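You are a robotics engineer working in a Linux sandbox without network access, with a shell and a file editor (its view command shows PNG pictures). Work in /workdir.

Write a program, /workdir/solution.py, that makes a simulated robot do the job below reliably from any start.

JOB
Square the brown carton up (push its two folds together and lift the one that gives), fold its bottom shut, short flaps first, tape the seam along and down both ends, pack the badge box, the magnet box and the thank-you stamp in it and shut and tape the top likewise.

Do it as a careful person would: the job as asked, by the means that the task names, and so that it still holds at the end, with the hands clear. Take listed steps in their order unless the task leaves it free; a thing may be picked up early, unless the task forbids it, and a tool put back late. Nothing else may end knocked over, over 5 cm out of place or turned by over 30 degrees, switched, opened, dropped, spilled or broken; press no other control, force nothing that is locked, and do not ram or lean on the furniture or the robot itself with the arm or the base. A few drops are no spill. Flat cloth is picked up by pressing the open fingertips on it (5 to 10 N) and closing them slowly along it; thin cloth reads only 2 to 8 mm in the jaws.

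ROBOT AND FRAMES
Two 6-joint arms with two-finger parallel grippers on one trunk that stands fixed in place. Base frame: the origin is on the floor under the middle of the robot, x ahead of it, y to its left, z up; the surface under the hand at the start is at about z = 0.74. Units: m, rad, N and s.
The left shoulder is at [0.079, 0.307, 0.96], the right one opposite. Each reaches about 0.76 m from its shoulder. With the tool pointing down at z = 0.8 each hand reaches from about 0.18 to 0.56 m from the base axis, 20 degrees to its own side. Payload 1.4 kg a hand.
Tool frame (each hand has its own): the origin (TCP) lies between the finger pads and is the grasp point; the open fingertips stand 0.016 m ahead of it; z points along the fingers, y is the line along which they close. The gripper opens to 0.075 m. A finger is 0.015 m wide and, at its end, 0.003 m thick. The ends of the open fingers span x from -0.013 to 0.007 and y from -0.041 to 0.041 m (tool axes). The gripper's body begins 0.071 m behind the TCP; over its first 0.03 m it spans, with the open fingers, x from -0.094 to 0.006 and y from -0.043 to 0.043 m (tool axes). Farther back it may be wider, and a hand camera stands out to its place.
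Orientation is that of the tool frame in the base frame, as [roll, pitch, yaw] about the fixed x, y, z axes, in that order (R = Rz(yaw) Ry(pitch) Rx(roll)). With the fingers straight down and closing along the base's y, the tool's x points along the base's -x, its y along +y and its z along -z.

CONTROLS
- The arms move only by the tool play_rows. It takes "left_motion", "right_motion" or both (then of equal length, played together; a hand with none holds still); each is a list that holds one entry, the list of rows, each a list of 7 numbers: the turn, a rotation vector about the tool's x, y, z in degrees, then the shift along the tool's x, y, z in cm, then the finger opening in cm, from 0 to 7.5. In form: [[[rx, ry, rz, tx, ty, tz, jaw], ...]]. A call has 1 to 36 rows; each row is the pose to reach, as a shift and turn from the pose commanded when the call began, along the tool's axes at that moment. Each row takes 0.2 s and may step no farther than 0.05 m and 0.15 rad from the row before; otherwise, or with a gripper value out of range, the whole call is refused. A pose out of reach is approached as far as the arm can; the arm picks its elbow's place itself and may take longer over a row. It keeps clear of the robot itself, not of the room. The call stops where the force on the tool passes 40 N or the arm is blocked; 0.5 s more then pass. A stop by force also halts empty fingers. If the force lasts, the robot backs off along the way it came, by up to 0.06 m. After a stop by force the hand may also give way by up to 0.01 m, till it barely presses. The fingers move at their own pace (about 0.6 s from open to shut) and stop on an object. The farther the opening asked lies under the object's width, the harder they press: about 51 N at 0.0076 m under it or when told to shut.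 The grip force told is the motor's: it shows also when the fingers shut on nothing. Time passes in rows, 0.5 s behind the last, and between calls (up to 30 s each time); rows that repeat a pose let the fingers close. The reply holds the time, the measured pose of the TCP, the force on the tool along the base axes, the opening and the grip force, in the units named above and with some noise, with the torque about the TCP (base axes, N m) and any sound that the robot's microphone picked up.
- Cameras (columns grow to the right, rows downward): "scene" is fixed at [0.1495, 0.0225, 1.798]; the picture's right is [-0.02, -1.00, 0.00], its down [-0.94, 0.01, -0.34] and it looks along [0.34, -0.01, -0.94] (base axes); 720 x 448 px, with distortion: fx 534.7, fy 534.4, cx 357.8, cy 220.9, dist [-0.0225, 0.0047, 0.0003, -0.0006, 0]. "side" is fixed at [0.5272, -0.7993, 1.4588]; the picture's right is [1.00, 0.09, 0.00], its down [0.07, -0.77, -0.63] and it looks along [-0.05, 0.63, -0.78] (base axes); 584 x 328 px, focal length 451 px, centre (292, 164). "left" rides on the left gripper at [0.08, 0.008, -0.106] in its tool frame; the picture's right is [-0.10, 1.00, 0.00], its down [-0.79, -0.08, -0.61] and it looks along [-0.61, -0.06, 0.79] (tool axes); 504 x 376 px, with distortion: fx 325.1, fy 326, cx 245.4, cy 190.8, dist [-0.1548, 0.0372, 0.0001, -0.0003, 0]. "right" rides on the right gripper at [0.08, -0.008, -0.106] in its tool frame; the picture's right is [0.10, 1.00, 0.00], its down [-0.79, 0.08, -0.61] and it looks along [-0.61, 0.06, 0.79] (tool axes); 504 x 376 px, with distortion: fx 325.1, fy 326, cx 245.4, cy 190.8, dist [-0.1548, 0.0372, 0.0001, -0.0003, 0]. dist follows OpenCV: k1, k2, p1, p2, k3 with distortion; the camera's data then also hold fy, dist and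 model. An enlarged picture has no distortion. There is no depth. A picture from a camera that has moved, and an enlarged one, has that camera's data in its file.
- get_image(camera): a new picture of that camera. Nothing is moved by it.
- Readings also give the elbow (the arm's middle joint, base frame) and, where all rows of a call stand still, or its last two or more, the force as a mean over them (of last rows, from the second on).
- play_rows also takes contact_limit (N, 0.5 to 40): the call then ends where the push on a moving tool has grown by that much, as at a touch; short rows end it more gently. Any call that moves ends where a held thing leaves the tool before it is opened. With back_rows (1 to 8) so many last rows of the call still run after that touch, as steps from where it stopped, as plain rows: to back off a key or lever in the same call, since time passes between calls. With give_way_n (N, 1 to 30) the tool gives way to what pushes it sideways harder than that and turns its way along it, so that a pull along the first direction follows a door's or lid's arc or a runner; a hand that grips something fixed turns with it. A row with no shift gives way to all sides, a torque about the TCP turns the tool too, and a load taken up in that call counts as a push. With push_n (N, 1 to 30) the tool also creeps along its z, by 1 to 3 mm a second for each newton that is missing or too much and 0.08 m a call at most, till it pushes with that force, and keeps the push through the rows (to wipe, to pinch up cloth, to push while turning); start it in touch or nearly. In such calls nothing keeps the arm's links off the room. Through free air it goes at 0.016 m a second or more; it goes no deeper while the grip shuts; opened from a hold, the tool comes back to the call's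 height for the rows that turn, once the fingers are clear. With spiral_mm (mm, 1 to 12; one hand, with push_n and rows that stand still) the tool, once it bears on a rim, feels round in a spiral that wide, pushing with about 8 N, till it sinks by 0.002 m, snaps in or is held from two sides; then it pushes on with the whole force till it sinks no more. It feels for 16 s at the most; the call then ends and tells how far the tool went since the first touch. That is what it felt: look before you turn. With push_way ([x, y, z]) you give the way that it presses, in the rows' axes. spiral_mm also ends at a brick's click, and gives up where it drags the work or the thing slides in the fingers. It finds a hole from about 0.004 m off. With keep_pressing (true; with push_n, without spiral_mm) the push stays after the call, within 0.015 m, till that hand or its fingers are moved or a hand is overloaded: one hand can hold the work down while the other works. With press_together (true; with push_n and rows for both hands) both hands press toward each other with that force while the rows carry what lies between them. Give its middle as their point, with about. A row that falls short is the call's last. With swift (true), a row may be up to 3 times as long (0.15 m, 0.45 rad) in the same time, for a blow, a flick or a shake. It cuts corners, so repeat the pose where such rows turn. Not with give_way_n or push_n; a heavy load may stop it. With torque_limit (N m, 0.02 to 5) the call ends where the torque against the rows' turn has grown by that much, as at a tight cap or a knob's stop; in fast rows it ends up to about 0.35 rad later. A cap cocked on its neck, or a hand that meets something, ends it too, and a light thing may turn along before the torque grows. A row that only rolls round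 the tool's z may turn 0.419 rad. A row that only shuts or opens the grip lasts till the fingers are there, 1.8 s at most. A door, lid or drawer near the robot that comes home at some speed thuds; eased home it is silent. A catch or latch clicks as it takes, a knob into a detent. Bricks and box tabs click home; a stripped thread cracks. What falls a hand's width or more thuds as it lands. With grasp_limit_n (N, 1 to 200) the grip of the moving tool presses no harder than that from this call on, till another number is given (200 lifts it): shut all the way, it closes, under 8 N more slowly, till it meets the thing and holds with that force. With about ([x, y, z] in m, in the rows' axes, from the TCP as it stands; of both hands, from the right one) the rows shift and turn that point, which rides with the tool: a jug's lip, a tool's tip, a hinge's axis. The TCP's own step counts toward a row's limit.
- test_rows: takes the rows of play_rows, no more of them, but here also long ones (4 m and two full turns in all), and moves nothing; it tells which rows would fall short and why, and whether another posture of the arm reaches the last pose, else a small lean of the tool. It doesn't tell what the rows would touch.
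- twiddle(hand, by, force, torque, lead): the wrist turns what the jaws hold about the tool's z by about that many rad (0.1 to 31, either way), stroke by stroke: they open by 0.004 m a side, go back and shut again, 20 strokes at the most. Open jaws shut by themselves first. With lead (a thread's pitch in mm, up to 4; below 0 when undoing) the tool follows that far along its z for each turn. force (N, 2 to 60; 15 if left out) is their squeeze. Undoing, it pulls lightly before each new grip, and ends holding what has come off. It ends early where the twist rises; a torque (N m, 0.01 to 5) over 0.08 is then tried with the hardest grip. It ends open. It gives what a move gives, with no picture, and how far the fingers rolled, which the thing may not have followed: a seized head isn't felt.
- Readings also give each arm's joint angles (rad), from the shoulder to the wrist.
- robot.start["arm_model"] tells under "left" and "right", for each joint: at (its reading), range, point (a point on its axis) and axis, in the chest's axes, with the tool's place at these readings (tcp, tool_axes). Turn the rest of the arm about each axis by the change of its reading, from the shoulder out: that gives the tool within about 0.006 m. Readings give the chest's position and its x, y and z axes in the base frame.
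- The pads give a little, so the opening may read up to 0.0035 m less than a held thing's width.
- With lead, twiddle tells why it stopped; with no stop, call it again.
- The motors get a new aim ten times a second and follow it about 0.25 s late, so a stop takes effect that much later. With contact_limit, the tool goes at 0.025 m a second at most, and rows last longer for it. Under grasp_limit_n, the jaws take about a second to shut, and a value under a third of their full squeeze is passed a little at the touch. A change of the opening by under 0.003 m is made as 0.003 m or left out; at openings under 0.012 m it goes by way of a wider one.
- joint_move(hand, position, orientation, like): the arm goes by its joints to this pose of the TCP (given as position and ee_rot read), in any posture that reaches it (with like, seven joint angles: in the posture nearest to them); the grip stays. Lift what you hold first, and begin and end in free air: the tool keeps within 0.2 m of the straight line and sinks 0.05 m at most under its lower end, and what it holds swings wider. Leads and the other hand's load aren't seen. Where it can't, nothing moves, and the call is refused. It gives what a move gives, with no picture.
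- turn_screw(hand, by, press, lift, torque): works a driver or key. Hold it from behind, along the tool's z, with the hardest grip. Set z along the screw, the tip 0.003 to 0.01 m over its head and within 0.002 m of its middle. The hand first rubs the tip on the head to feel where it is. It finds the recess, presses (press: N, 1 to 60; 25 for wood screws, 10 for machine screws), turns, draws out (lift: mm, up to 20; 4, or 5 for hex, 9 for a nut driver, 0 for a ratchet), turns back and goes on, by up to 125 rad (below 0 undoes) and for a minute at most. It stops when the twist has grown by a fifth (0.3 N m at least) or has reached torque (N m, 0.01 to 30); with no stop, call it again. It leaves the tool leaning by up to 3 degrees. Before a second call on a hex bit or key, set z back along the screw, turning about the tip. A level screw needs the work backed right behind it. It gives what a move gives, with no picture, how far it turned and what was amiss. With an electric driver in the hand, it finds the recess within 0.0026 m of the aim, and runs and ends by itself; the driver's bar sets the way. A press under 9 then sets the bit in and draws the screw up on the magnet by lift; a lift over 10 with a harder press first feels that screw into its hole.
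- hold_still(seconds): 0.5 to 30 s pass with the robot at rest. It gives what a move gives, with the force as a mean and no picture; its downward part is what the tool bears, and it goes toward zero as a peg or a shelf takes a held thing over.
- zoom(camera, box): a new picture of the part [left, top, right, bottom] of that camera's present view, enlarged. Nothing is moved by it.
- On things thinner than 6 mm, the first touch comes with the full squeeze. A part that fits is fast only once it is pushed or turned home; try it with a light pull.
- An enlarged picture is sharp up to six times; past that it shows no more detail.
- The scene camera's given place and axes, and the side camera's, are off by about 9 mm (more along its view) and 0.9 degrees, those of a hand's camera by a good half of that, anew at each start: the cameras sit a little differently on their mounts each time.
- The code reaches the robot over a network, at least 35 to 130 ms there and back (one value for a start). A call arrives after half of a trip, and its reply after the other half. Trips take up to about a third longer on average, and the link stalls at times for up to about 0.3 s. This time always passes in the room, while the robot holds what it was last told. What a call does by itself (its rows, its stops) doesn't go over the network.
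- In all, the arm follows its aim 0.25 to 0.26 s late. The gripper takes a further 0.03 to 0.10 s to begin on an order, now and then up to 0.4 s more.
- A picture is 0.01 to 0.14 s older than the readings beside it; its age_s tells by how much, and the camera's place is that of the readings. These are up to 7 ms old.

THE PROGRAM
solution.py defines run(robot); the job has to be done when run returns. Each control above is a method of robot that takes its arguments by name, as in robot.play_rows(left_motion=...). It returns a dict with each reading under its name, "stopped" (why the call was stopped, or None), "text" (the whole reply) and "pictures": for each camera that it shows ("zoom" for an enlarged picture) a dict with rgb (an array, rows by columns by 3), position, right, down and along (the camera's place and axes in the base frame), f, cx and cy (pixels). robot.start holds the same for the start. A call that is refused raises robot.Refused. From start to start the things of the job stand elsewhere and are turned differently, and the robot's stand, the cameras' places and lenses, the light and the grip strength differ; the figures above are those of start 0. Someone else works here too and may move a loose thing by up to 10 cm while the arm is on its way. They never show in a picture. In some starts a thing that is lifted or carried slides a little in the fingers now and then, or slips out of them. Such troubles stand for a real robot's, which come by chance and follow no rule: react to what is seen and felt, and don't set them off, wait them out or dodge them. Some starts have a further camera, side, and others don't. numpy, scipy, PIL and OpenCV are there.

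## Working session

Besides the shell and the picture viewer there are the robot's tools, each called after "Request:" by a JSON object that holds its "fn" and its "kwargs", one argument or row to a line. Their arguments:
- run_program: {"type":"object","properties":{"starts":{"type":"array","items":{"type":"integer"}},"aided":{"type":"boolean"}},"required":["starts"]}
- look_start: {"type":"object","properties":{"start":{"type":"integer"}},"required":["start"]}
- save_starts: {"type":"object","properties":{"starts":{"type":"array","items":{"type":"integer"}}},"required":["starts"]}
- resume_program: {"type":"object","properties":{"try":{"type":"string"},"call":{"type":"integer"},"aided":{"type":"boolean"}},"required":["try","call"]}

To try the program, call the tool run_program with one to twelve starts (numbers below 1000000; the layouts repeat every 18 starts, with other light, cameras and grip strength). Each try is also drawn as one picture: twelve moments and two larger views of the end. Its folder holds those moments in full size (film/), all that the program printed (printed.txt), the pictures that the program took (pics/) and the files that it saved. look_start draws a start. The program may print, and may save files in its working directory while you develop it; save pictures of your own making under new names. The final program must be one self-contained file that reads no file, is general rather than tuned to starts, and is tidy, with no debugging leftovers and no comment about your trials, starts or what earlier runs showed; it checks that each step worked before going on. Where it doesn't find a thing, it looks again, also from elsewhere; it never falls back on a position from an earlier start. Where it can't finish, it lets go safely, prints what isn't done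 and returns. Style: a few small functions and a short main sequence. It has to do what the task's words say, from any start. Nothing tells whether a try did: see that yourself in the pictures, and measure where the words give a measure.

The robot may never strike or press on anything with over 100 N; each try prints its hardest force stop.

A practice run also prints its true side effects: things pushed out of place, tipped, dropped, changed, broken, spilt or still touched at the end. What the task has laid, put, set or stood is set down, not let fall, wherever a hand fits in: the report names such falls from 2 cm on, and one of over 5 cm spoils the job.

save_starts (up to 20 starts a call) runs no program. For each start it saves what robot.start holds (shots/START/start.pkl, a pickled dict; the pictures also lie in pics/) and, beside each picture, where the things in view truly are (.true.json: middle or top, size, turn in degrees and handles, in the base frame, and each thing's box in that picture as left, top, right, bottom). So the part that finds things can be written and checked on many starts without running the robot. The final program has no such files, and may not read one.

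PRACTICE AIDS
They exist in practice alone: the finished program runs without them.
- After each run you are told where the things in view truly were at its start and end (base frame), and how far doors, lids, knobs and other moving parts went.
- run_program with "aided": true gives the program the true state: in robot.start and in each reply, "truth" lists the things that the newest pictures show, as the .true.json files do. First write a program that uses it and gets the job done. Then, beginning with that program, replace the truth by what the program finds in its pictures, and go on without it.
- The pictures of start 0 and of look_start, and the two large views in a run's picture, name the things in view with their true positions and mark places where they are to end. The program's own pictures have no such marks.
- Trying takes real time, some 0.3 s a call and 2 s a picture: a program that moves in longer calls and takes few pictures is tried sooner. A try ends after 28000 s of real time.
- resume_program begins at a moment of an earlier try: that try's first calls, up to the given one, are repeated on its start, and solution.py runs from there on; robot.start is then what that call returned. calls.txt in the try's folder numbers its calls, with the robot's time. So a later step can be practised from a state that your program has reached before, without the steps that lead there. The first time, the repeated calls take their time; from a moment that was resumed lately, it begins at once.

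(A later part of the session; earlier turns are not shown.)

```bash
cd /workdir && ls && wc -l src/* && cat src/1_base.py src/2_see.py
```

```text
b.sh
dev
fin.py
l.sh
m.py
mk.py
pics
r.py
runs
shots
solution.py
src
st.sh
start0
tl.sh
v
  360 src/1_base.py
  214 src/2_see.py
  129 src/3_look.py
  103 src/4_items.py
  101 src/5_square.py
  129 src/6_stand.py
   67 src/7_fold.py
  246 src/8_tape.py
   54 src/8_turn.py
   70 src/8_u_pack.py
   48 src/9_main.py
 1521 total
"""Squares up a flat carton, folds and tapes its bottom, turns it over, packs it, and folds and tapes its top."""
from collections import namedtuple
from contextlib import suppress
from functools import partial

import cv2
import numpy as np
from scipy.spatial.transform import Rotation

X, Y, Z = np.eye(3)
ZERO = np.zeros(3)
DEG = np.pi / 180
TABLE = 0.74


class Trouble(Exception):
    """A step did not go as planned."""


def check(condition, trouble):
    if not condition:
        raise Trouble(trouble)


# ---- geometry

def turn(vector):
    return cv2.Rodrigues(np.asarray(vector, float))[0]


def turn_of(R):
    return cv2.Rodrigues(R)[0].ravel()


def norm(vector):
    return float(np.linalg.norm(vector))


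def unit(vector):
    return np.asarray(vector, float) / norm(vector)


def cross(a, b):
    return np.array([a[1] * b[2] - a[2] * b[1], a[2] * b[0] - a[0] * b[2], a[0] * b[1] - a[1] * b[0]])


def heading(yaw):
    return np.array([np.cos(yaw), np.sin(yaw), 0])


def wrap(angle, period=2 * np.pi):
    return (angle + period / 2) % period - period / 2


def frame(z, y):
    """The tool orientation that points along z and closes as nearly as it can along y."""
    z = unit(z)
    y = unit(y - z * (y @ z))
    return np.column_stack([cross(y, z), y, z])


def lean(towards, degrees):
    """Straight down, tipped towards a level direction."""
    return unit(towards) * np.sin(degrees * DEG) - Z * np.cos(degrees * DEG)


def between(a, b, share):
    return a[0] + (b[0] - a[0]) * share, a[1] @ turn(turn_of(a[1].T @ b[1]) * share)


# ---- the arms

Aim = namedtuple('Aim', 'p R jaw wrench', defaults=(None, np.zeros(6)))
TIP = np.array([0, 0, 0.016])
HAND_OUTLINE = np.array([[0.1, 0, -0.106], [-0.094, 0.043, -0.071], [-0.094, -0.043, -0.071], [0.006, 0.043, -0.071],
                         [0.006, -0.043, -0.071], [-0.044, 0.04, -0.166], [-0.044, -0.04, -0.166]])
JOINT_LOW = np.array([-2.583, -1.536, 0.035, -1.536, 0.035, -2.059])
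JOINT_HIGH = np.array([3.019, 2.059, 3.054, 1.536, 3.107, 2.059])
JOINT_STIFFNESS = np.array([80, 80, 80, 10, 10, 10])
JOINT_FRICTION = np.radians([0.3, 1.3, 1.0, 1.2, 0.95, 0.85])
JOINT_FLEX = np.radians([0.03, 0.05, 0.1, 0.35, 0.6, 1.3])
# How far an arm may differ from its readings: joint zeros, joint flex, shoulder place and turn, camera place and turn.
ARM_DOUBT = np.r_[np.radians([0.7, 1, 1, 3, 1.2, 2]), 0.5 * JOINT_FLEX, [0.008] * 3, [0.007] * 3, [0.004] * 3,
                  [0.006] * 3]
WRIST = np.array([0.044, 0, 0.1663])
FLANGE = turn(-90 * DEG * X)
UPPER_ARM, FOREARM, ELBOW_BEND = 0.264, np.hypot(0.06, 0.245), np.arctan2(0.06, 0.245)


def touch(point, R, force=ZERO, jaw=None, tip=TIP):
    """The aim that brings the tool's point tip to point and pushes with force there."""
    lever = R @ tip
    return Aim(point - lever, R, jaw, np.r_[force, cross(lever, force)])


class Arm:
    """One arm: its kinematics, how it truly deviates from them, and what it was last told."""

    def __init__(self, name, side):
        self.name, self.side = name, side
        self.mirror = np.diag([1.0, -side, 1.0])
        self.shoulder = np.array([0.06, 0.3 * side, 0.96])
        self.home = Aim(np.array([0.28, 0.38 * side, 1.06]), frame(lean(X, 25), Y))
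        self.error = np.zeros(len(ARM_DOUBT))
        self.weight, self.weight_at = 0.0, ZERO
        self.lead = np.zeros(6)
        self.read = self.sent = self.aim = self.gap = None

    def chain(self, q):
        """The ideal tool pose at these joint angles, with the joints' places and axes."""
        R = turn(q[0] * Z)
        places, axes = [ZERO, 0.02 * R[:, 0]], [Z] + [R[:, 1]] * 3
        for angle, link in zip(q[1:4], ([0, 0, UPPER_ARM], [-0.06, 0, 0.245], [0, 0, 0.074])):
            R = R @ turn(angle * Y)
            places.append(places[-1] + R @ link)
        axes.append(R[:, 0])
        R = R @ turn(q[4] * X)
        axes.append(R[:, 1])
        R = self.mirror @ R @ turn(q[5] * Y) @ FLANGE @ self.mirror
        places = np.array(places + places[-1:]) @ self.mirror + self.shoulder
        return places[-1] + R @ WRIST, R, places, -self.side * np.array(axes) @ self.mirror

    def solve(self, p, R):
        """The ideal joint angles for a tool pose, and how far the arm is from being stretched out."""
        w = self.mirror @ (p - R @ WRIST - self.shoulder)
        q1 = np.arctan2(w[1], w[0])
        M = turn(-q1 * Z) @ self.mirror @ R @ self.mirror
        q5, pitch = np.arccos(np.clip(M[1, 2], -1, 1)), (np.arctan2(M[0, 2], M[2, 2]) + 1) % (2 * np.pi) - 1
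        M = (turn(pitch * Y) @ turn(q5 * X)).T @ M @ FLANGE.T
        out, up = np.hypot(w[0], w[1]) - 0.02 - 0.074 * np.sin(pitch), w[2] - 0.074 * np.cos(pitch)
        bend = np.arccos(np.clip((out ** 2 + up ** 2 - UPPER_ARM ** 2 - FOREARM ** 2) / (2 * UPPER_ARM * FOREARM), -1, 1))
        q2 = np.arctan2(out, up) - np.arctan2(FOREARM * np.sin(bend), UPPER_ARM + FOREARM * np.cos(bend))
        q3 = bend + ELBOW_BEND
        q = np.array([q1, q2, q3, pitch - q2 - q3, q5, np.arctan2(M[0, 2], M[0, 0])])
        return q, UPPER_ARM + FOREARM - np.hypot(out, up)

    def torques(self, q, wrench):
        """Joint torques from the arm's own weight, and those that carry its load and push with wrench."""
        p, R, places, axes = self.chain(q)
        centres = np.array([ZERO, (places[1] + places[2]) / 2, (places[2] + places[3]) / 2, (places[3] + places[4]) / 2,
                            places[4] + 0.02 * R[:, 2], p + R @ [-0.03, 0, -0.09]])
        weights = 9.81 * np.array([[0], [1.2], [1.0], [0.45], [0.4], [0.7]])
        levers = np.cumsum((weights * centres)[::-1], 0)[::-1] - np.cumsum(weights[::-1], 0)[::-1] * places
        force = wrench[:3] + self.weight * Z
        moment = wrench[3:] + cross(R @ self.weight_at, self.weight * Z)
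        return (axes * np.cross(levers, -Z)).sum(1), (axes * (np.cross(p - places, force) + moment)).sum(1)

    def slack(self, q, wrench, error):
        """How far the links stand from the motors' angles."""
        own, work = self.torques(q, wrench)
        return error[:6] + (JOINT_FLEX + error[6:12]) * (own - work)

    def actual(self, q, wrench, error):
        """The true tool pose at these motor angles."""
        p, R = self.chain(q + self.slack(q, wrench, error))[:2]
        tilt = turn(error[15:18])
        return self.shoulder + error[12:15] + tilt @ (p - self.shoulder), tilt @ R

    def motors(self, aim):
        """The motor angles that truly reach an aim, and the room left to the arm's limits."""
        tilt = turn(-self.error[15:18])
        q, reach = self.solve(self.shoulder + tilt @ (aim.p - self.shoulder - self.error[12:15]), tilt @ aim.R)
        q = q - self.slack(q, aim.wrench, self.error)
        return q, min((q - JOINT_LOW).min(), (JOINT_HIGH - q).min(), 20 * reach)

    def ease(self, aims, above=0.0):
        """How comfortably these aims can be reached, clear of the table and the robot's platform."""
        rooms = []
        for aim in aims:
            q, room = self.motors(aim)
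            p, R = self.command(q, aim.wrench)
            asked, meant = p + HAND_OUTLINE @ R.T, aim.p + HAND_OUTLINE @ aim.R.T
            rooms += [room, 8 * np.maximum(asked[:, 0] - 0.175, asked[:, 2] - 0.87).min(),
                      8 * (meant[:, 2].min() - TABLE - above)]
        return min(rooms)

    def easiest(self, plans, enough=0.15, least=-np.inf, above=0.0):
        """The first of these lists of aims that is easy enough, or else the easiest; None if all are too hard."""
        best = None
        for plan in plans:
            ease = self.ease(plan, above)
            if ease > least:
                best, least = plan, ease
            if ease >= enough:
                break
        return best

    def pose(self):
        return self.actual(self.read, self.aim.wrench, self.error)

    def point(self, tip=TIP):
        p, R = self.pose()
        return p + R @ tip

    def command(self, q, wrench):
        """The pose to ask for, so that the soft, sticky joints come to q and push with wrench."""
        q = q + self.lead + self.torques(q, wrench)[1] / JOINT_STIFFNESS
        return self.chain(np.clip(q, JOINT_LOW + 0.005, JOINT_HIGH - 0.005))[:2]

    def rows_to(self, aim, step, swing):
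        joints = np.abs(self.motors(aim)[0] - self.motors(self.aim)[0]).max()
        angle = norm(turn_of(self.aim.R.T @ aim.R))
        return int(np.ceil(max(norm(aim.p - self.aim.p) / step, angle / swing, joints / 0.2)))

    def track(self, aim, count, by_joints):
        """The rows that lead to an aim, each a little ahead of the joints' friction."""
        start, aim = self.aim, aim._replace(jaw=self.aim.jaw if aim.jaw is None else aim.jaw)
        first = previous = self.motors(start)[0]
        last, rows = self.motors(aim)[0], []
        for share in np.arange(1, count + 1) / count:
            wrench = start.wrench + (aim.wrench - start.wrench) * share
            q, room = self.motors(Aim(*between(start, aim, share), None, wrench))
            if by_joints or room < -0.05 or np.abs(q - previous).max() > 0.6:
                q = first + (last - first) * share
            self.lead = np.clip(self.lead + 6 * (q - previous), np.minimum(self.lead, -JOINT_FRICTION),
                                np.maximum(self.lead, JOINT_FRICTION))
            rows.append((*self.command(q, wrench), aim.jaw))
            previous = q
        self.aim = aim
        return rows

    def nudge(self):
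        """Rows that take out what the joints' friction has left of the way to the aim."""
        q = self.motors(self.aim)[0]
        miss = q - self.read
        pull = self.lead + miss
        lead = np.where((pull * miss > 0) & (np.abs(pull) > 0.7 * JOINT_FRICTION), pull,
                        0.9 * JOINT_FRICTION * np.sign(miss))
        self.lead = np.where(np.abs(miss) > 0.12 * JOINT_FRICTION, lead, self.lead)
        return [(*self.command(q, self.aim.wrench), self.aim.jaw)] * 2

    def forget_aim(self):
        """Takes the place where the arm stands as its aim."""
        self.sent, self.lead = self.chain(self.read)[:2], np.zeros(6)
        self.aim = Aim(*self.actual(self.read, np.zeros(6), self.error), self.aim.jaw if self.aim else self.gap)


class Rig:
    """The robot's two arms and its cameras, and what is known of the things on the table."""

    def __init__(self, robot):
        self.robot = robot
        self.left, self.right = self.arms = Arm('left', 1), Arm('right', -1)
        self.scene_error = np.zeros(6)
        self.table_colour, self.heard, self.places = {}, [], {}
        self.upright, self.flaps, self.packed = False, [0, 0, 0, 0], []
        self.scene = View(robot.start['pictures']['scene'])
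        self.take_in(robot.start)
        for arm in self.arms:
            arm.forget_aim()

    def take_in(self, reply):
        for arm in self.arms:
            R = Rotation.from_euler('xyz', reply[arm.name + '_ee_rot']).as_matrix()
            joints = np.array(reply[arm.name + '_joint angles'])[[0, 1, 3, 4, 5, 6]]
            solved = arm.solve(np.array(reply[arm.name + '_position']), R)[0]
            arm.read = solved if np.abs(solved - joints).max() < 0.006 else joints
            arm.gap = reply[arm.name + '_finger_gap']
        self.heard.append(str(reply.get('heard', '')))

    def send(self, plan, **options):
        """Plays rows of (position, orientation, jaw) for each arm in plan."""
        rows, last = {arm: [] for arm in plan}, {arm: arm.sent for arm in plan}
        for goals in zip(*plan.values()):
            count = 1 + int(max(max(norm(goal[0] - last[arm][0]) / 0.048, norm(turn_of(last[arm][1].T @ goal[1])) / 0.145)
                                for arm, goal in zip(plan, goals)))
            for arm, goal in zip(plan, goals):
                rows[arm] += [(*between(last[arm], goal, (i + 1) / count), goal[2]) for i in range(count)]
                last[arm] = goal
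        total = len(next(iter(rows.values())))
        for part in np.array_split(np.arange(total), -(-total // 36)):
            motions = {}
            for arm in plan:
                p0, R0 = arm.sent
                motions[arm.name + '_motion'] = [[
                    np.r_[turn_of(R0.T @ R) / DEG, 100 * R0.T @ (p - p0), np.clip(100 * jaw, 0, 7.5)].tolist()
                    for p, R, jaw in rows[arm][part[0]:part[-1] + 1]]]
                arm.sent = rows[arm][part[-1]][:2]
            reply = self.robot.play_rows(**motions, **options)
            self.take_in(reply)
            stop = reply['stopped'] or next((key for key in reply if 'out of reach' in key), None)
            if stop:
                for arm in plan:
                    arm.forget_aim()
                    with suppress(self.robot.Refused):
                        self.swing(arm, arm.aim)
                raise Trouble(stop)

    def move(self, legs, step=0.03, swing=0.1, rows=1, hold=1, by_joints=False):
        """Moves through legs, each a dict that gives some arms their next aim."""
        plan = {arm: [] for leg in legs for arm in leg}
        for leg in legs:
            count = max(rows, *(arm.rows_to(aim, step, swing) for arm, aim in leg.items()))
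            for arm in plan:
                plan[arm] += arm.track(leg.get(arm, arm.aim), count, by_joints)
        self.send({arm: rows + rows[-1:] * hold for arm, rows in plan.items()})

    def go(self, arm, *aims, **pace):
        self.move([{arm: aim} for aim in aims], **pace)

    def travel(self, *legs, hold=0):
        self.move(legs, step=0.045, swing=0.14, hold=hold, by_joints=True)

    def swing(self, arm, aim):
        """Lets the robot find its own way through free air; this also renews what the arm was last told."""
        q, arm.lead = arm.motors(aim)[0], np.zeros(6)
        p, R = arm.command(q, aim.wrench)
        reply = self.robot.joint_move(hand=arm.name, position=p.tolist(), like=np.insert(q, 2, 0).tolist(),
                                      orientation=Rotation.from_matrix(R).as_euler('xyz').tolist())
        arm.sent, arm.aim = (p, R), aim._replace(jaw=arm.aim.jaw)
        self.take_in(reply)

    def withdraw(self):
        """Stops pushing, and lifts both hands clear of whatever they were at."""
        poses = {arm: arm.pose() for arm in self.arms}
        for back, height in ((0, 0), (0.02, 0), (0.02, 0.98)):
            with suppress(Trouble):
                self.move([{arm: Aim(p - back * R[:, 2] + max(back, height - p[2]) * Z, R)
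                            for arm, (p, R) in poses.items()}], rows=3)

    def shift(self, shifts, **pace):
        """Moves arms by so much from their aims, pushing no more."""
        self.move([{arm: Aim(arm.aim.p + by, arm.aim.R) for arm, by in shifts.items()}], **{'hold': 0, **pace})

    def grip(self, arms, jaw, rows=3, **options):
        for arm in arms:
            arm.aim = arm.aim._replace(jaw=jaw)
        self.send({arm: [(*arm.sent, jaw)] * rows for arm in arms}, **options)

    def settle(self, arms, tolerance=0.002):
        for _ in range(2):
            plan = {arm: arm.nudge() for arm in arms if norm(arm.pose()[0] - arm.aim.p) > tolerance}
            if plan:
                self.send(plan)

    def rest(self):
        """Brings the hands up and aside, out of the scene camera's way."""
        leg = {arm: arm.home for arm in self.arms if norm(arm.aim.p - arm.home.p) > 0.01}
        if leg:
            self.travel(leg)

    def look(self, arm):
        """A picture from a hand's camera."""
        view = View(self.robot.get_image(camera=arm.name)['pictures'][arm.name], self.table_colour.get(arm.name))
        self.table_colour[arm.name] = view.table
        view.ride_on(arm)
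        return view

    def overview(self, point=None, size=0.5):
        """A picture from the scene camera, enlarged around point if one is given."""
        if point is None:
            picture = self.robot.get_image(camera='scene')['pictures']['scene']
        else:
            middle, half = self.scene.project(point), self.scene.K[0, 0] * size / 2 / norm(point - self.scene.p)
            box = np.clip([middle - half, middle + half], 0, self.scene.warm.shape[::-1]).ravel()
            picture = self.robot.zoom(camera='scene', box=[int(edge) for edge in box])['pictures']['zoom']
        view = View(picture, self.scene.table)
        view.p, view.R = view.placed(self.scene_error)
        return view


# ---- seeing

CORNERS = np.array([[i, j, k] for i in (-1, 1) for j in (-1, 1) for k in (-1, 1)]) / 2
EDGES = np.array([(a, a | b) for a in range(8) for b in (1, 2, 4) if not a & b])
SCENE_DOUBT = np.r_[[0.01] * 3, [0.012] * 3]


def ramp(value, low, high):
    return np.clip((value - low) / (high - low), 0, 1).astype(np.float32)


class View:
    """A picture without distortion, its camera's pose, and its colours relative to the table's."""

    def __init__(self, picture, table=None):
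        self.K = np.array([[picture['f'], 0, picture['cx']], [0, picture.get('fy', picture['f']), picture['cy']],
                           [0, 0, 1]])
        rgb = np.ascontiguousarray(picture['rgb'])
        if picture.get('dist') is not None:
            rgb = cv2.undistort(rgb, self.K, np.array(picture['dist'], float))
        u, _, v = np.linalg.svd(np.column_stack([picture['right'], picture['down'], picture['along']]))
        self.p, self.R = self.given = np.array(picture['position'], float), u @ v
        self.arm = None
        image = cv2.GaussianBlur(rgb.astype(np.float32), (0, 0), 0.8) + 4
        self.light = image.mean(2)
        warm = np.log(image[..., 0] / image[..., 2])
        green = np.log(image[..., 1] / np.sqrt(image[..., 0] * image[..., 2]))
        if table is None:
            plain = (self.light > 50) & (np.abs(green) < 0.1) & (warm > -0.6)
            plain &= warm < np.percentile(warm[plain], 3) + 0.09
            table = np.median(warm[plain]), np.median(green[plain])
        self.table, self.warm, self.green = table, warm - table[0], green - table[1]

    def mask(self, colour):
        """How well each pixel fits a colour, from 0 to 1."""
        warm, green = self.warm, self.green
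        if colour == 'table':
            return ramp(warm, 0.15, 0.09) * ramp(warm, -0.25, -0.15) * ramp(np.abs(green), 0.11, 0.08)
        if colour == 'brown':
            return ramp(warm, 0.42, 0.56) * ramp(np.abs(green), 0.25, 0.18)
        if colour == 'pink':
            return ramp(green, -0.1, -0.18)
        if colour == 'teal':
            return ramp(green, 0.09, 0.16) * ramp(warm, 0.15, 0)
        return np.maximum(self.mask('brown'), self.mask('teal'))

    def ride_on(self, arm):
        p, R = arm.chain(arm.read)[:2]
        self.arm, self.q, self.wrench = arm, arm.read, arm.aim.wrench
        self.mount = R.T @ (self.given[0] - p), R.T @ self.given[1]
        self.p, self.R = self.placed(arm.error)

    def placed(self, error):
        """The camera's true pose if the scene camera, or the arm it rides on, has this error."""
        if self.arm is None:
            return self.given[0] + error[:3], turn(error[3:]) @ self.given[1]
        p, R = self.arm.actual(self.q, self.wrench, error)
        return p + R @ (self.mount[0] + error[18:21]), R @ turn(error[21:]) @ self.mount[1]

    def project(self, points, pose=None):
        p, R = pose or (self.p, self.R)
        ahead = (points - p) @ R
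        return ahead[..., :2] / np.maximum(ahead[..., 2:], 0.01) * self.K[[0, 1], [0, 1]] + self.K[:2, 2]


def sample(image, pixels):
    pixels = pixels.astype(np.float32)
    return cv2.remap(image, pixels[..., 0], pixels[..., 1], cv2.INTER_LINEAR, borderValue=0)


def cuboid(centre, R, size):
    return centre + (CORNERS * size) @ R.T


def paint(shape, corners):
    """A mask of the boxes whose corners lie at these pixels."""
    mask = np.zeros(shape, np.uint8)
    for box in corners:
        cv2.fillConvexPoly(mask, cv2.convexHull(np.clip(box * 16, -2e6, 2e6).astype(np.int32)), 1, shift=4)
    return mask


def search(view, shape, colour, near, span, yaws, cell=0.003):
    """Slides the outline of shape(x, y, yaw) over a top view; returns the best score (2 at most) and its x, y, yaw."""
    boxes = shape(near[0], near[1], 0)
    level = (boxes[..., 2].max() + TABLE) / 2
    half = int((np.linalg.norm(boxes[..., :2] - near[:2], axis=2).max() + boxes[..., 2].max() - TABLE) / cell) + 6
    steps = np.arange(-half - int(span / cell), half + int(span / cell) + 1) * cell
    grid = np.dstack([*np.meshgrid(near[0] + steps, near[1] + steps), np.full((len(steps),) * 2, level)])
    pixels = view.project(grid)
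    table = sample(view.mask('table'), pixels)
    thing = cv2.morphologyEx(sample(view.mask(colour), pixels), cv2.MORPH_CLOSE, np.ones((13, 13))) * (1 - table)
    best = -np.inf, None
    for yaw in yaws:
        rays = shape(near[0], near[1], yaw) - view.p
        flat = view.p[:2] + rays[..., :2] * (level - view.p[2]) / rays[..., 2:]
        inside = paint((2 * half + 1,) * 2, (flat - near[:2]) / cell + half)
        ring = cv2.dilate(inside, np.ones((9, 9), np.uint8)) - inside
        template = (inside / inside.sum() - ring / ring.sum()).astype(np.float32)
        _, score, _, at = cv2.minMaxLoc(cv2.matchTemplate(thing - table, template, cv2.TM_CCORR))
        if score > best[0]:
            best = score, np.r_[near[:2] + steps[np.array(at) + half], yaw]
    return best


def outline(view, boxes, pose, gap):
    """Points on the boxes' outline in the picture: which they are, their pixels and their outward normals."""
    corners = view.project(boxes, pose)
    height, width = view.warm.shape
    covered = paint((2 * height, 2 * width), 2 * corners + 0.5)
    counts = np.ceil(np.linalg.norm(boxes[:, EDGES[:, 0]] - boxes[:, EDGES[:, 1]], axis=2) / gap - 0.6).astype(int).ravel()
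    edge = np.repeat(np.arange(counts.size), counts)
    share = (np.arange(edge.size) - np.repeat(np.cumsum(counts) - counts, counts) + 0.5) / counts[edge]
    box, (start, end) = edge // 12, EDGES[edge % 12].T
    pixels = view.project(on_edges(boxes, box, start, end, share), pose)
    normals = (corners[box, end] - corners[box, start])[:, ::-1] * [1, -1]
    normals /= np.linalg.norm(normals, axis=1)[:, None] + 1e-9
    normals *= np.sign(((pixels - corners[box].mean(1)) * normals).sum(1))[:, None]
    keep = np.einsum('nkc,nc->nk', corners[box] - pixels[:, None], normals).max(1) < 0.05
    keep &= (pixels > 3).all(1) & (pixels < [width - 4, height - 4]).all(1)
    for distance in (1, 4):
        beyond = np.round(2 * (pixels + distance * normals) + 0.5).astype(int)
        keep &= covered[np.clip(beyond[:, 1], 0, 2 * height - 1), np.clip(beyond[:, 0], 0, 2 * width - 1)] == 0
    return [part[keep] for part in (box, start, end, share)], pixels[keep], normals[keep]


def on_edges(boxes, box, start, end, share):
    return boxes[box, start] + share[:, None] * (boxes[box, end] - boxes[box, start])


def find_edges(thing, table, pixels, normals, reach):
    """Where the thing gives way to bare table, along each normal; and whether it does."""
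    steps = np.arange(-int(reach) - 5, int(reach) + 6.0)
    inner, outer = (sample(mask, pixels[:, None] + steps[:, None] * normals[:, None]) for mask in (thing, table))
    inner, outer = (np.lib.stride_tricks.sliding_window_view(line, 11, 1) for line in (inner, outer))
    score = np.minimum(inner[..., :4].mean(2), outer[..., 7:].mean(2))
    best, each = np.argmax(score - 0.15 * np.abs(steps[5:-5]) / reach, 1), np.arange(len(pixels))
    offsets = steps[5:-5][best] + (inner - outer)[each, best].sum(1) / 2
    return pixels + offsets[:, None] * normals, score[each, best] > 0.5


Fit = namedtuple('Fit', 'x doubt seen matched')


def fit(views, shape, colour, guess, doubt, reaches=(0.02, 0.012, 0.006, 0.004, 0.003), poses=None, gap=0.007):
    """Fits the boxes shape(*x) to the outline in the views; with poses(x), all of x but three moves the cameras."""
    guess, doubt, count = np.array(guess, float), np.array(doubt, float), 3 if poses else len(guess)
    poses = poses or (lambda x: [(view.p, view.R) for view in views])
    masks, x = [(view.mask(colour), view.mask('table')) for view in views], guess
    for reach in reaches:
        boxes, edges, total = shape(*x[:count]), [], 0
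        for view, mask, pose in zip(views, masks, poses(x)):
            scale = norm(boxes.mean((0, 1)) - pose[0]) / view.K[0, 0]
            which, pixels, normals = outline(view, boxes, pose, gap)
            found, good = find_edges(*mask, pixels, normals, max(3, reach / scale)) if len(pixels) else (pixels, [])
            edges.append(([part[good] for part in which], found[good], scale * normals[good]))
            total += len(pixels)

        def misses(x):
            boxes = shape(*x[:count])
            return np.concatenate([((view.project(on_edges(boxes, *which), pose) - found) * normals).sum(1)
                                   for view, pose, (which, found, normals) in zip(views, poses(x), edges)])

        miss, change = misses(x), np.zeros(len(x))
        slopes = np.column_stack([(misses(x + 1e-3 * step) - miss) / 1e-3 for step in np.diag(doubt)])
        for spread in np.geomspace(reach, reach / 4, 5):
            weights = 1 / (1 + ((miss + slopes @ change) / spread) ** 2) ** 2 / max(reach / 3, 0.002) ** 2
            certainty = slopes.T @ (weights[:, None] * slopes) + np.eye(len(x))
            change = np.linalg.solve(certainty, -slopes.T @ (weights * miss) - (x - guess) / doubt)
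        x = x + change * doubt
    good = int((np.abs(miss + slopes @ change) < 0.002).sum())
    return Fit(x, doubt * np.sqrt(np.diag(np.linalg.inv(certainty))), good / max(total, 1), good / max(len(miss), 1))


# ---- the shapes of the things

LENGTH, WIDTH, FLAP, CARD = 0.22, 0.15, 0.075, 0.0035
LONG_WALL, SHORT_WALL = 0.101, 0.094
STRAIGHT = (0, 0, 0, 0)
FLAT = 2 * DEG
Item = namedtuple('Item', 'name colour size')
MAGNET = Item('magnet box', 'teal', (0.085, 0.045, 0.035))
BADGE = Item('badge box', 'pink', (0.075, 0.05, 0.03))
STAMP = Item('thank-you stamp', 'brown', (0.06, 0.04, 0.025))
ITEMS = MAGNET, BADGE, STAMP


def carton(centre, R, corner=90 * DEG, lower=STRAIGHT, upper=STRAIGHT):
    """Walls and flaps as boxes. R's columns run along, across and up it; flaps go by walls +x, -x, +y, -y."""
    across, boxes = heading(corner), []
    walls = ((LENGTH / 2 * X, across, cross(across, Z), WIDTH, SHORT_WALL),
             (-LENGTH / 2 * X, across, cross(Z, across), WIDTH, SHORT_WALL),
             (WIDTH / 2 * across, X, Y, LENGTH, LONG_WALL), (-WIDTH / 2 * across, X, -Y, LENGTH, LONG_WALL))
    for (middle, along, out, width, height), *folds in zip(walls, lower, upper):
        middle = middle + CARD / 2 * out
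        boxes.append(cuboid(middle, np.column_stack([along, out, Z]), (width, CARD, height)))
        for end, fold in zip((-Z, Z), folds):
            flap = end * np.cos(fold) - out * np.sin(fold)
            boxes.append(cuboid(middle + end * height / 2 + 0.038 * flap,
                                np.column_stack([along, cross(flap, along), flap]), (width - 0.007, CARD, FLAP)))
    return centre + np.array(boxes) @ R.T


def lying_carton(x, y, yaw, corner=FLAT):
    """The carton on its long wall; yaw points from its bottom to its top."""
    up = heading(yaw)
    centre = np.array([x, y, TABLE + CARD + WIDTH / 2 * np.sin(corner)])
    return carton(centre, np.column_stack([cross(up, Z), Z, up]), corner)


def item_shape(item):
    return lambda x, y, yaw: cuboid([x, y, TABLE + item.size[2] / 2], turn(yaw * Z), item.size)[None]
```

```bash
cd /workdir && cat src/3_look.py src/4_items.py src/5_square.py
```

```text
# ---- finding things, and finding out how the arms and cameras are off

CAMERA = np.array([0.08, 0, -0.106])
GAZE = frame([-0.42, 0, 0.91], Y)
MIDDLE = np.array([0.4, -0.1, TABLE])


def gaze(target, eye, roll):
    """The aim that has the hand's camera at eye and target in its picture, above the fingers."""
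    towards = unit(target - eye)
    R = turn(roll * DEG * towards) @ frame(towards, cross(Z, towards + 0.3 * X)) @ GAZE.T
    return Aim(eye - R @ CAMERA, R)


def survey_aims(arm, target, count=9):
    """Safe poses that show target, as different from each other as the joints allow."""
    random, aims, joints = np.random.default_rng(0), [], []
    for _ in range(1500):
        eye = np.array([random.uniform(0.15, 0.45), arm.side * random.uniform(-0.15, 0.35), random.uniform(0.95, 1.15)])
        aim = gaze(target, eye, random.uniform(-150, 150))
        hand = aim.p + np.vstack([HAND_OUTLINE, TIP]) @ aim.R.T
        if hand[:, 0].max() < 0.5 and hand[:, 2].min() > 0.87 and (arm.side * hand[:, 1]).min() > -0.17 \
                and aim.p[0] > 0.22 and norm((aim.p - arm.shoulder)[:2]) > 0.2 and arm.ease([aim]) > 0.1:
            aims.append(aim)
            joints.append(arm.motors(aim)[0] * [1, 1, 1, 1, 2, 1])
    joints = np.array(joints)
    distances = np.array([norm(aim.p - target) for aim in aims])
    chosen = [int(np.argmin(distances))]
    while len(chosen) < count:
        apart = np.linalg.norm(joints[:, None] - joints[chosen], axis=2).min(1)
        chosen.append(int(np.argmax(apart / distances)))
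    return [aims[i] for i in sorted(chosen, key=lambda i: joints[i][5])]


def spot(view, shape, colour, near, span, yaws, least=1.15):
    """The x, y and yaw of a thing within span of near, or None if the view does not show it."""
    score, place = search(view, shape, colour, near, span, yaws)
    if score < least:
        return None
    found = fit([view], shape, colour, place, [0.01, 0.01, 0.15], (0.012, 0.008, 0.005, 0.003), gap=0.005)
    return found.x if found.seen > 0.3 else None


def views_around(rig, arm):
    """The scene camera's view, and then views from a hand's camera over its side of the table."""
    rig.rest()
    yield rig.overview()
    for x, y in ((0.4, 0.4), (0.35, 0.1), (0.6, 0.2), (0.45, 0.6), (0.22, 0.1), (0.55, -0.1)):
        target = np.array([x, arm.side * y, TABLE])
        eye = np.array([0.25, arm.side * (0.12 + 0.6 * y), 1.18])
        rig.travel({arm: arm.easiest([gaze(target, eye, roll)] for roll in (0, 30, -30))[0]}, hold=1)
        yield rig.look(arm)


def find(rig, arm, name, spotter):
    """Looks for a thing, from one place after the other."""
    for view in views_around(rig, arm):
        place = spotter(view)
        if place is not None:
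            return place
    raise Trouble(f'the {name} is nowhere to be seen')


def slot_darkness(view, x, y, yaw):
    """How dark the slots between the upper flaps are, if the flat carton lies this way round."""
    along, across = np.meshgrid(np.r_[-0.115:-0.06:0.005, 0.06:0.115:0.005], np.arange(-0.012, 0.012, 0.001))
    up = heading(yaw)
    points = [x, y, TABLE + 0.01] + along[..., None] * up + (0.035 + across[..., None]) * cross(Z, up)
    light = sample(view.light, view.project(points)) + 1
    return np.median(1 - light.min(0) / np.median(light, 0))


def spot_flat(view):
    place = spot(view, lying_carton, 'brown', MIDDLE, 0.35, np.arange(-90, 90, 5) * DEG, least=1.0)
    if place is None:
        return None
    yaw = max((place[2], wrap(place[2] + np.pi)), key=lambda yaw: slot_darkness(view, *place[:2], yaw))
    return np.r_[place[:2], yaw]


def find_flat(rig):
    """The flat carton's x, y and yaw, and an enlarged view of it."""
    place = find(rig, rig.right, 'carton', spot_flat)
    rig.rest()
    view = rig.overview(on_table(place), 0.55)
    return fit([view], lying_carton, 'brown', place, [0.02, 0.02, 0.1]).x, view


def on_table(place, height=0.0):
    return np.array([place[0], place[1], TABLE + height])


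def survey(rig, arm, target):
    views = []
    for aim in survey_aims(arm, target):
        try:
            rig.swing(arm, aim)
        except rig.robot.Refused:
            continue
        rig.go(arm, aim, hold=0)
        views.append(rig.look(arm))
    rig.swing(arm, arm.home)
    return views


def calibrate(rig):
    """Looks at the flat carton from many sides and works out how the arms and cameras differ from their readings."""
    for arm in rig.arms:
        rig.swing(arm, arm.home)
    place, view = find_flat(rig)
    views = [view] + survey(rig, rig.left, on_table(place)) + survey(rig, rig.right, on_table(place))
    later = fit([rig.overview(on_table(place), 0.55)], lying_carton, 'brown', place, [0.02, 0.02, 0.1])
    check(later.seen > 0.4 and norm((later.x - place) * [1, 1, 0.2]) < 0.002, 'the carton moved while it was measured')

    def errors(x):
        return dict(zip((None, rig.left, rig.right), np.split(x[3:], [6, 6 + len(ARM_DOUBT)])))

    found = fit(views, lying_carton, 'brown', np.r_[place, np.zeros(6 + 2 * len(ARM_DOUBT))],
                np.r_[0.03, 0.03, 0.1, SCENE_DOUBT, ARM_DOUBT, ARM_DOUBT],
                (0.05, 0.04, 0.03, 0.02, 0.012, 0.006, 0.004, 0.003),
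                lambda x: [view.placed(errors(x)[view.arm]) for view in views])
    note('cal', found, views=views, poses=[view.placed(errors(found.x)[view.arm]) for view in views])  #dev
    check(found.matched > 0.6 and found.seen > 0.3, 'the cameras do not agree on where the carton is')
    rig.scene_error, rig.left.error, rig.right.error = errors(found.x).values()
    rig.places['carton'] = found.x[:3]
    for arm in rig.arms:
        rig.swing(arm, arm.home)


# ---- the three things to pack

OPEN = 0.075
GENTLE = 15
ASIDE = 0.3


def spot_item(item, view, near=np.array([0.45, 0.15]), span=0.35):
    return spot(view, item_shape(item), item.colour, near, span, np.arange(-90, 90, 10) * DEG, least=1.3)


def grasps(item, place, ways):
    """For each lean, sideways lean and twist in ways: a pose to look from, and the grasp of an item."""
    for forward, sideways, twist in ways:
        for yaw in sorted((place[2], place[2] + np.pi), key=lambda yaw: -np.cos(yaw)):
            along = heading(yaw + twist * DEG)
            R = turn(sideways * DEG * along) @ frame(lean(along, forward), cross(Z, along))
            p = on_table(place, max(0.023 + 0.0004 * abs(sideways), item.size[2] - 0.005))
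            yield [Aim(p - R @ [-0.025, 0, 0.1], R, OPEN), Aim(p, R)]


def plan_grasp(rig, item, upright, place):
    """The arm and its aims for taking an item: squarely with the left hand if it can, else in any way that holds."""
    ways = [(forward, 0, 0) for forward in ((0,) if upright else (0, 10, 20, 30, -10))]
    plan = rig.left.easiest(grasps(item, place, ways), 0.1, 0.04, above=0.04)
    if plan:
        return rig.left, plan
    twists = (0, 20, -20, 90) if item.size[0] < 0.065 else (0, 20, -20)
    ways = sorted(((forward, sideways, twist) for forward in range(0, 60, 10) for sideways in (0, 15, -15)
                   for twist in twists), key=lambda way: way[0] + 2 * abs(way[1]) + 2 * abs(wrap(way[2], 90)))
    for least in (0.05, -0.02):
        for arm in rig.arms:
            plan = arm.easiest(grasps(item, place, ways), 0.1, least, above=0.005)
            if plan:
                return arm, plan
    raise Trouble(f'the {item.name} is out of reach')


def reach_for(rig, name, searcher, spotter, planner):
    """Brings open fingers round a thing, looking at it from close by first; returns the arm and where the thing lies."""
    place = rig.places.pop(name, None)
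    for _ in range(5):
        place = find(rig, searcher, name, spotter) if place is None else place
        arm, (above, grasp) = planner(place)
        rig.travel({**{other: other.home for other in rig.arms}, arm: above}, hold=1)
        expected, place = place, spotter(rig.look(arm), place, 0.13)
        note('item', name, place)  #dev
        if place is not None and norm((place - expected)[:2]) < 0.02 and abs(wrap(place[2] - expected[2], np.pi)) < 0.15:
            R = turn(wrap(place[2] - expected[2], np.pi) * Z)
            grasp = Aim(on_table(place) + R @ (grasp.p - on_table(expected)), R @ grasp.R, OPEN)
            rig.go(arm, grasp._replace(p=grasp.p + 0.04 * Z), grasp, step=0.02)
            return arm, place
    raise Trouble(f'the {name} could not be taken')


def take(rig, item, upright=False):
    """Takes an item; returns the arm that holds it and where it lies."""
    arm, place = reach_for(rig, item.name, rig.left, partial(spot_item, item), partial(plan_grasp, rig, item, upright))
    rig.grip([arm], 0, rows=5, grasp_limit_n=GENTLE)
    check(0.018 < arm.gap < 0.07, f'the {item.name} is not in the fingers')
    return arm, place


def let_go(rig, arm, jaw):
    rig.grip([arm], jaw, grasp_limit_n=200)
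    rig.shift({arm: 0.08 * Z})


def free_spots(rig):
    """Places with room for an item, those well to the left first."""
    others = [rig.places[item.name][:2] for item in ITEMS if item.name in rig.places]
    x, y, yaw = rig.places['carton']
    spots = [np.array([x, y]) for y in (0.325, 0.37, 0.25, 0.18, 0.11, 0.04, -0.02) for x in np.arange(0.28, 0.53, 0.02)]
    return [spot for spot in spots if all(norm(spot - other) > 0.098 for other in others)
            and (np.abs((spot - [x, y]) @ turn(yaw * Z)[:2, :2]) > [0.185, 0.24]).any()]


def set_aside(rig, item, arm, place):
    """Sets the item in the hand down as far out of the carton's way as the arm can."""
    held, yaw = arm.aim, wrap(place[2], np.pi)
    down, = arm.easiest(([Aim(on_table(spot, held.p[2] - TABLE + 0.002), turn(by * Z) @ held.R)]
                         for spot in free_spots(rig) for by in (-yaw, np.pi - yaw, -yaw / 2)), 0.05, above=0.005)
    rig.go(arm, Aim(held.p + 0.045 * Z, held.R), Aim(down.p + 0.045 * Z, down.R), swing=0.14, hold=0)
    check(arm.gap > 0.018, f'the {item.name} slipped from the fingers')
    rig.go(arm, down, step=0.012)
    let_go(rig, arm, OPEN)
    rig.places[item.name] = np.r_[down.p[:2], yaw + turn_of(down.R @ held.R.T)[2]]


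def clear_table(rig):
    """Makes room for the carton."""
    rig.rest()
    view = rig.overview()
    for item in ITEMS:
        place = spot_item(item, view)
        rig.places[item.name] = find(rig, rig.left, item.name, partial(spot_item, item)) if place is None else place
    for item in sorted(ITEMS, key=lambda item: norm(rig.places[item.name][:2] - [0.3, ASIDE])):
        for _ in range(3):
            x, y, _ = rig.places[item.name]
            if y < ASIDE or not 0.27 < x < 0.53:
                set_aside(rig, item, *take(rig, item))


# ---- squaring the carton up

FLAT_PLACE = np.array([0.385, -0.07, 0.0])


def centre_flat(rig):
    """Slides the flat carton between the arms with a fingertip of each, its bottom towards the robot."""
    for _ in range(9):
        place = find_flat(rig)[0]
        note('flat', place)  #dev
        if (np.abs(place - FLAT_PLACE) < [0.018, 0.025, 5 * DEG]).all():
            rig.places['carton'] = place
            return
        swing = np.clip(-place[2], -40 * DEG, 40 * DEG)
        goal = on_table(FLAT_PLACE) - 0.045 * X * (abs(place[2]) > 35 * DEG)

        def fingers(share, height, force=0):
            middle = on_table(place) + (goal - on_table(place)) * share + height * Z
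            across = cross(Z, heading(swing * (share - 0.5)))
            push = force * (0.4 * (share > 0) * unit(goal - on_table(place)) - Z)
            return {arm: touch(middle + 0.105 * arm.side * across, frame(lean(X - arm.side * Y, 20), Y), push, 0)
                    for arm in rig.arms}

        rig.travel(fingers(0, 0.09))
        rig.move([fingers(0, 0.014), fingers(0, 0.008, 3.5)], step=0.02, rows=2)
        rig.move([fingers(share, 0.008, 3.5) for share in (0.25, 0.5, 0.75, 1)], step=0.015, hold=2)
        rig.move([fingers(1, 0.08)], hold=0)
    raise Trouble('the flat carton could not be brought between the arms')



def find_lying(rig, corner):
    """The x, y and yaw of the carton on its side, and the angle of its corners."""
    x, y, yaw = rig.places['carton'][:3]
    rig.rest()
    view = rig.overview(np.array([x, y, TABLE + 0.06]), 0.62)
    fits = []
    for angle in {corner, *np.radians([2, 35, 65, 90, 110])}:
        place = search(view, lambda *place: lying_carton(*place, angle), 'brown', np.array([x, y]), 0.14,
                       yaw + np.arange(-30, 31, 5) * DEG)[1]
        fits.append(fit([view], lying_carton, 'brown', np.r_[place, angle], [0.02, 0.02, 0.1, 0.2]))
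    best = max(fits, key=lambda found: found.seen)
    note('lying', best.x, best.seen, sorted(round(f.seen, 2) for f in fits))  #dev
    check(best.seen > 0.4, 'the carton does not lie as it should')
    rig.places['carton'] = best.x[:3]
    return best.x


def bend_corners(rig, place):
    """Pushes the two folds together, lifts the right one and bends the corners as far as they go."""
    *_, yaw, corner = place
    up, left = heading(yaw), cross(Z, heading(yaw))
    pivot = on_table(place, CARD) + (WIDTH / 2 * np.cos(corner) - LENGTH / 2) * left
    level = np.zeros(2)

    def fingers(angle, force, gap=0.0, above=0.0, down=(0, 0)):
        wall_angle = min(angle, 106 * DEG)
        wall, floor = turn(-wall_angle * up) @ -left, turn((angle - wall_angle) * up) @ left
        upright = np.clip(angle - 0.35, 0, 1)
        tips = np.outer(level + above, Z) + pivot + [
            (LENGTH + 0.001 + 0.004 * upright + gap) * floor + 0.006 * upright * wall,
            (WIDTH + 0.001 - 0.013 * upright) * wall - (0.004 * upright + gap) * left - 0.009 * Z]
        push = force * unit(tips[1] - tips[0])
        return {rig.left: touch(tips[0], frame(lean(-left, 45) + 0.3 * upright * up, left),
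                                push - down[0] * Z, 0, TIP - 0.0025 * Y),
                rig.right: touch(tips[1], frame(lean(left, 4 + 4 * upright) + 0.15 * upright * up, left),
                                 -push - down[1] * Z, 0, TIP + 0.0025 * Y)}

    rig.travel(fingers(corner, 0, 0.03, 0.1))
    rig.move([fingers(corner, 0, 0.015, 0.015)], step=0.02)
    if corner > 15 * DEG:
        rig.move([fingers(corner, 0, 0.012, 0.003), fingers(corner, 0, 0.002)], step=0.005)
    else:
        rig.move([fingers(FLAT, 0, 0.012, 0.003), fingers(FLAT, 0, 0.012, -0.002, (3, 3))], rows=2, hold=2)
        level += [arm.pose()[0][2] - arm.aim.p[2] - 0.002 for arm in rig.arms]
        note('level', level)  #dev
        rig.move([fingers(FLAT, 0, 0.01, 0, (2, 0)), fingers(FLAT, 1, 0.002, 0, (2, 0)), fingers(FLAT, 7, down=(2.5, 0))],
                 rows=3, hold=2)
        rig.move([fingers(8 * DEG, 10, down=(2.5, -0.7)), fingers(9 * DEG, 18, down=(2.5, -0.7))], rows=3, hold=2)
        span = norm(rig.left.point() - rig.right.point())
        rig.move([fingers(16 * DEG, 18, down=(2, 0)), fingers(30 * DEG, 14, down=(1, 0))], step=0.008)
        note('span', span - norm(rig.left.point() - rig.right.point()))  #dev
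        if span - norm(rig.left.point() - rig.right.point()) < 0.005:
            rig.move([fingers(corner, 8), fingers(corner, 0, 0.01)], step=0.01)
            raise Trouble('the folds did not give')
    rig.move([fingers(angle * DEG, np.interp(angle, [35, 50, 70, 105], [9, 6, 4, 2]))
              for angle in range(42, 147, 8) if angle * DEG > corner + 0.05], step=0.012, hold=5)
    rig.move([fingers(angle * DEG, 1.5) for angle in range(138, 105, -8)]
             + [fingers(95 * DEG, 0), fingers(80 * DEG, 0, 0.015)], step=0.012, hold=0)
    rig.shift({arm: 0.04 * arm.side * left + 0.04 * Z for arm in rig.arms})


def square(rig):
    """Opens the carton, and bends its corners past square until they spring back to just that."""
    place = find_lying(rig, FLAT)
    for _ in range(4):
        if place[3] < 85 * DEG:
            bend_corners(rig, place)
            place = find_lying(rig, 85 * DEG)
    check(place[3] > 75 * DEG, 'the carton does not stay square')
```

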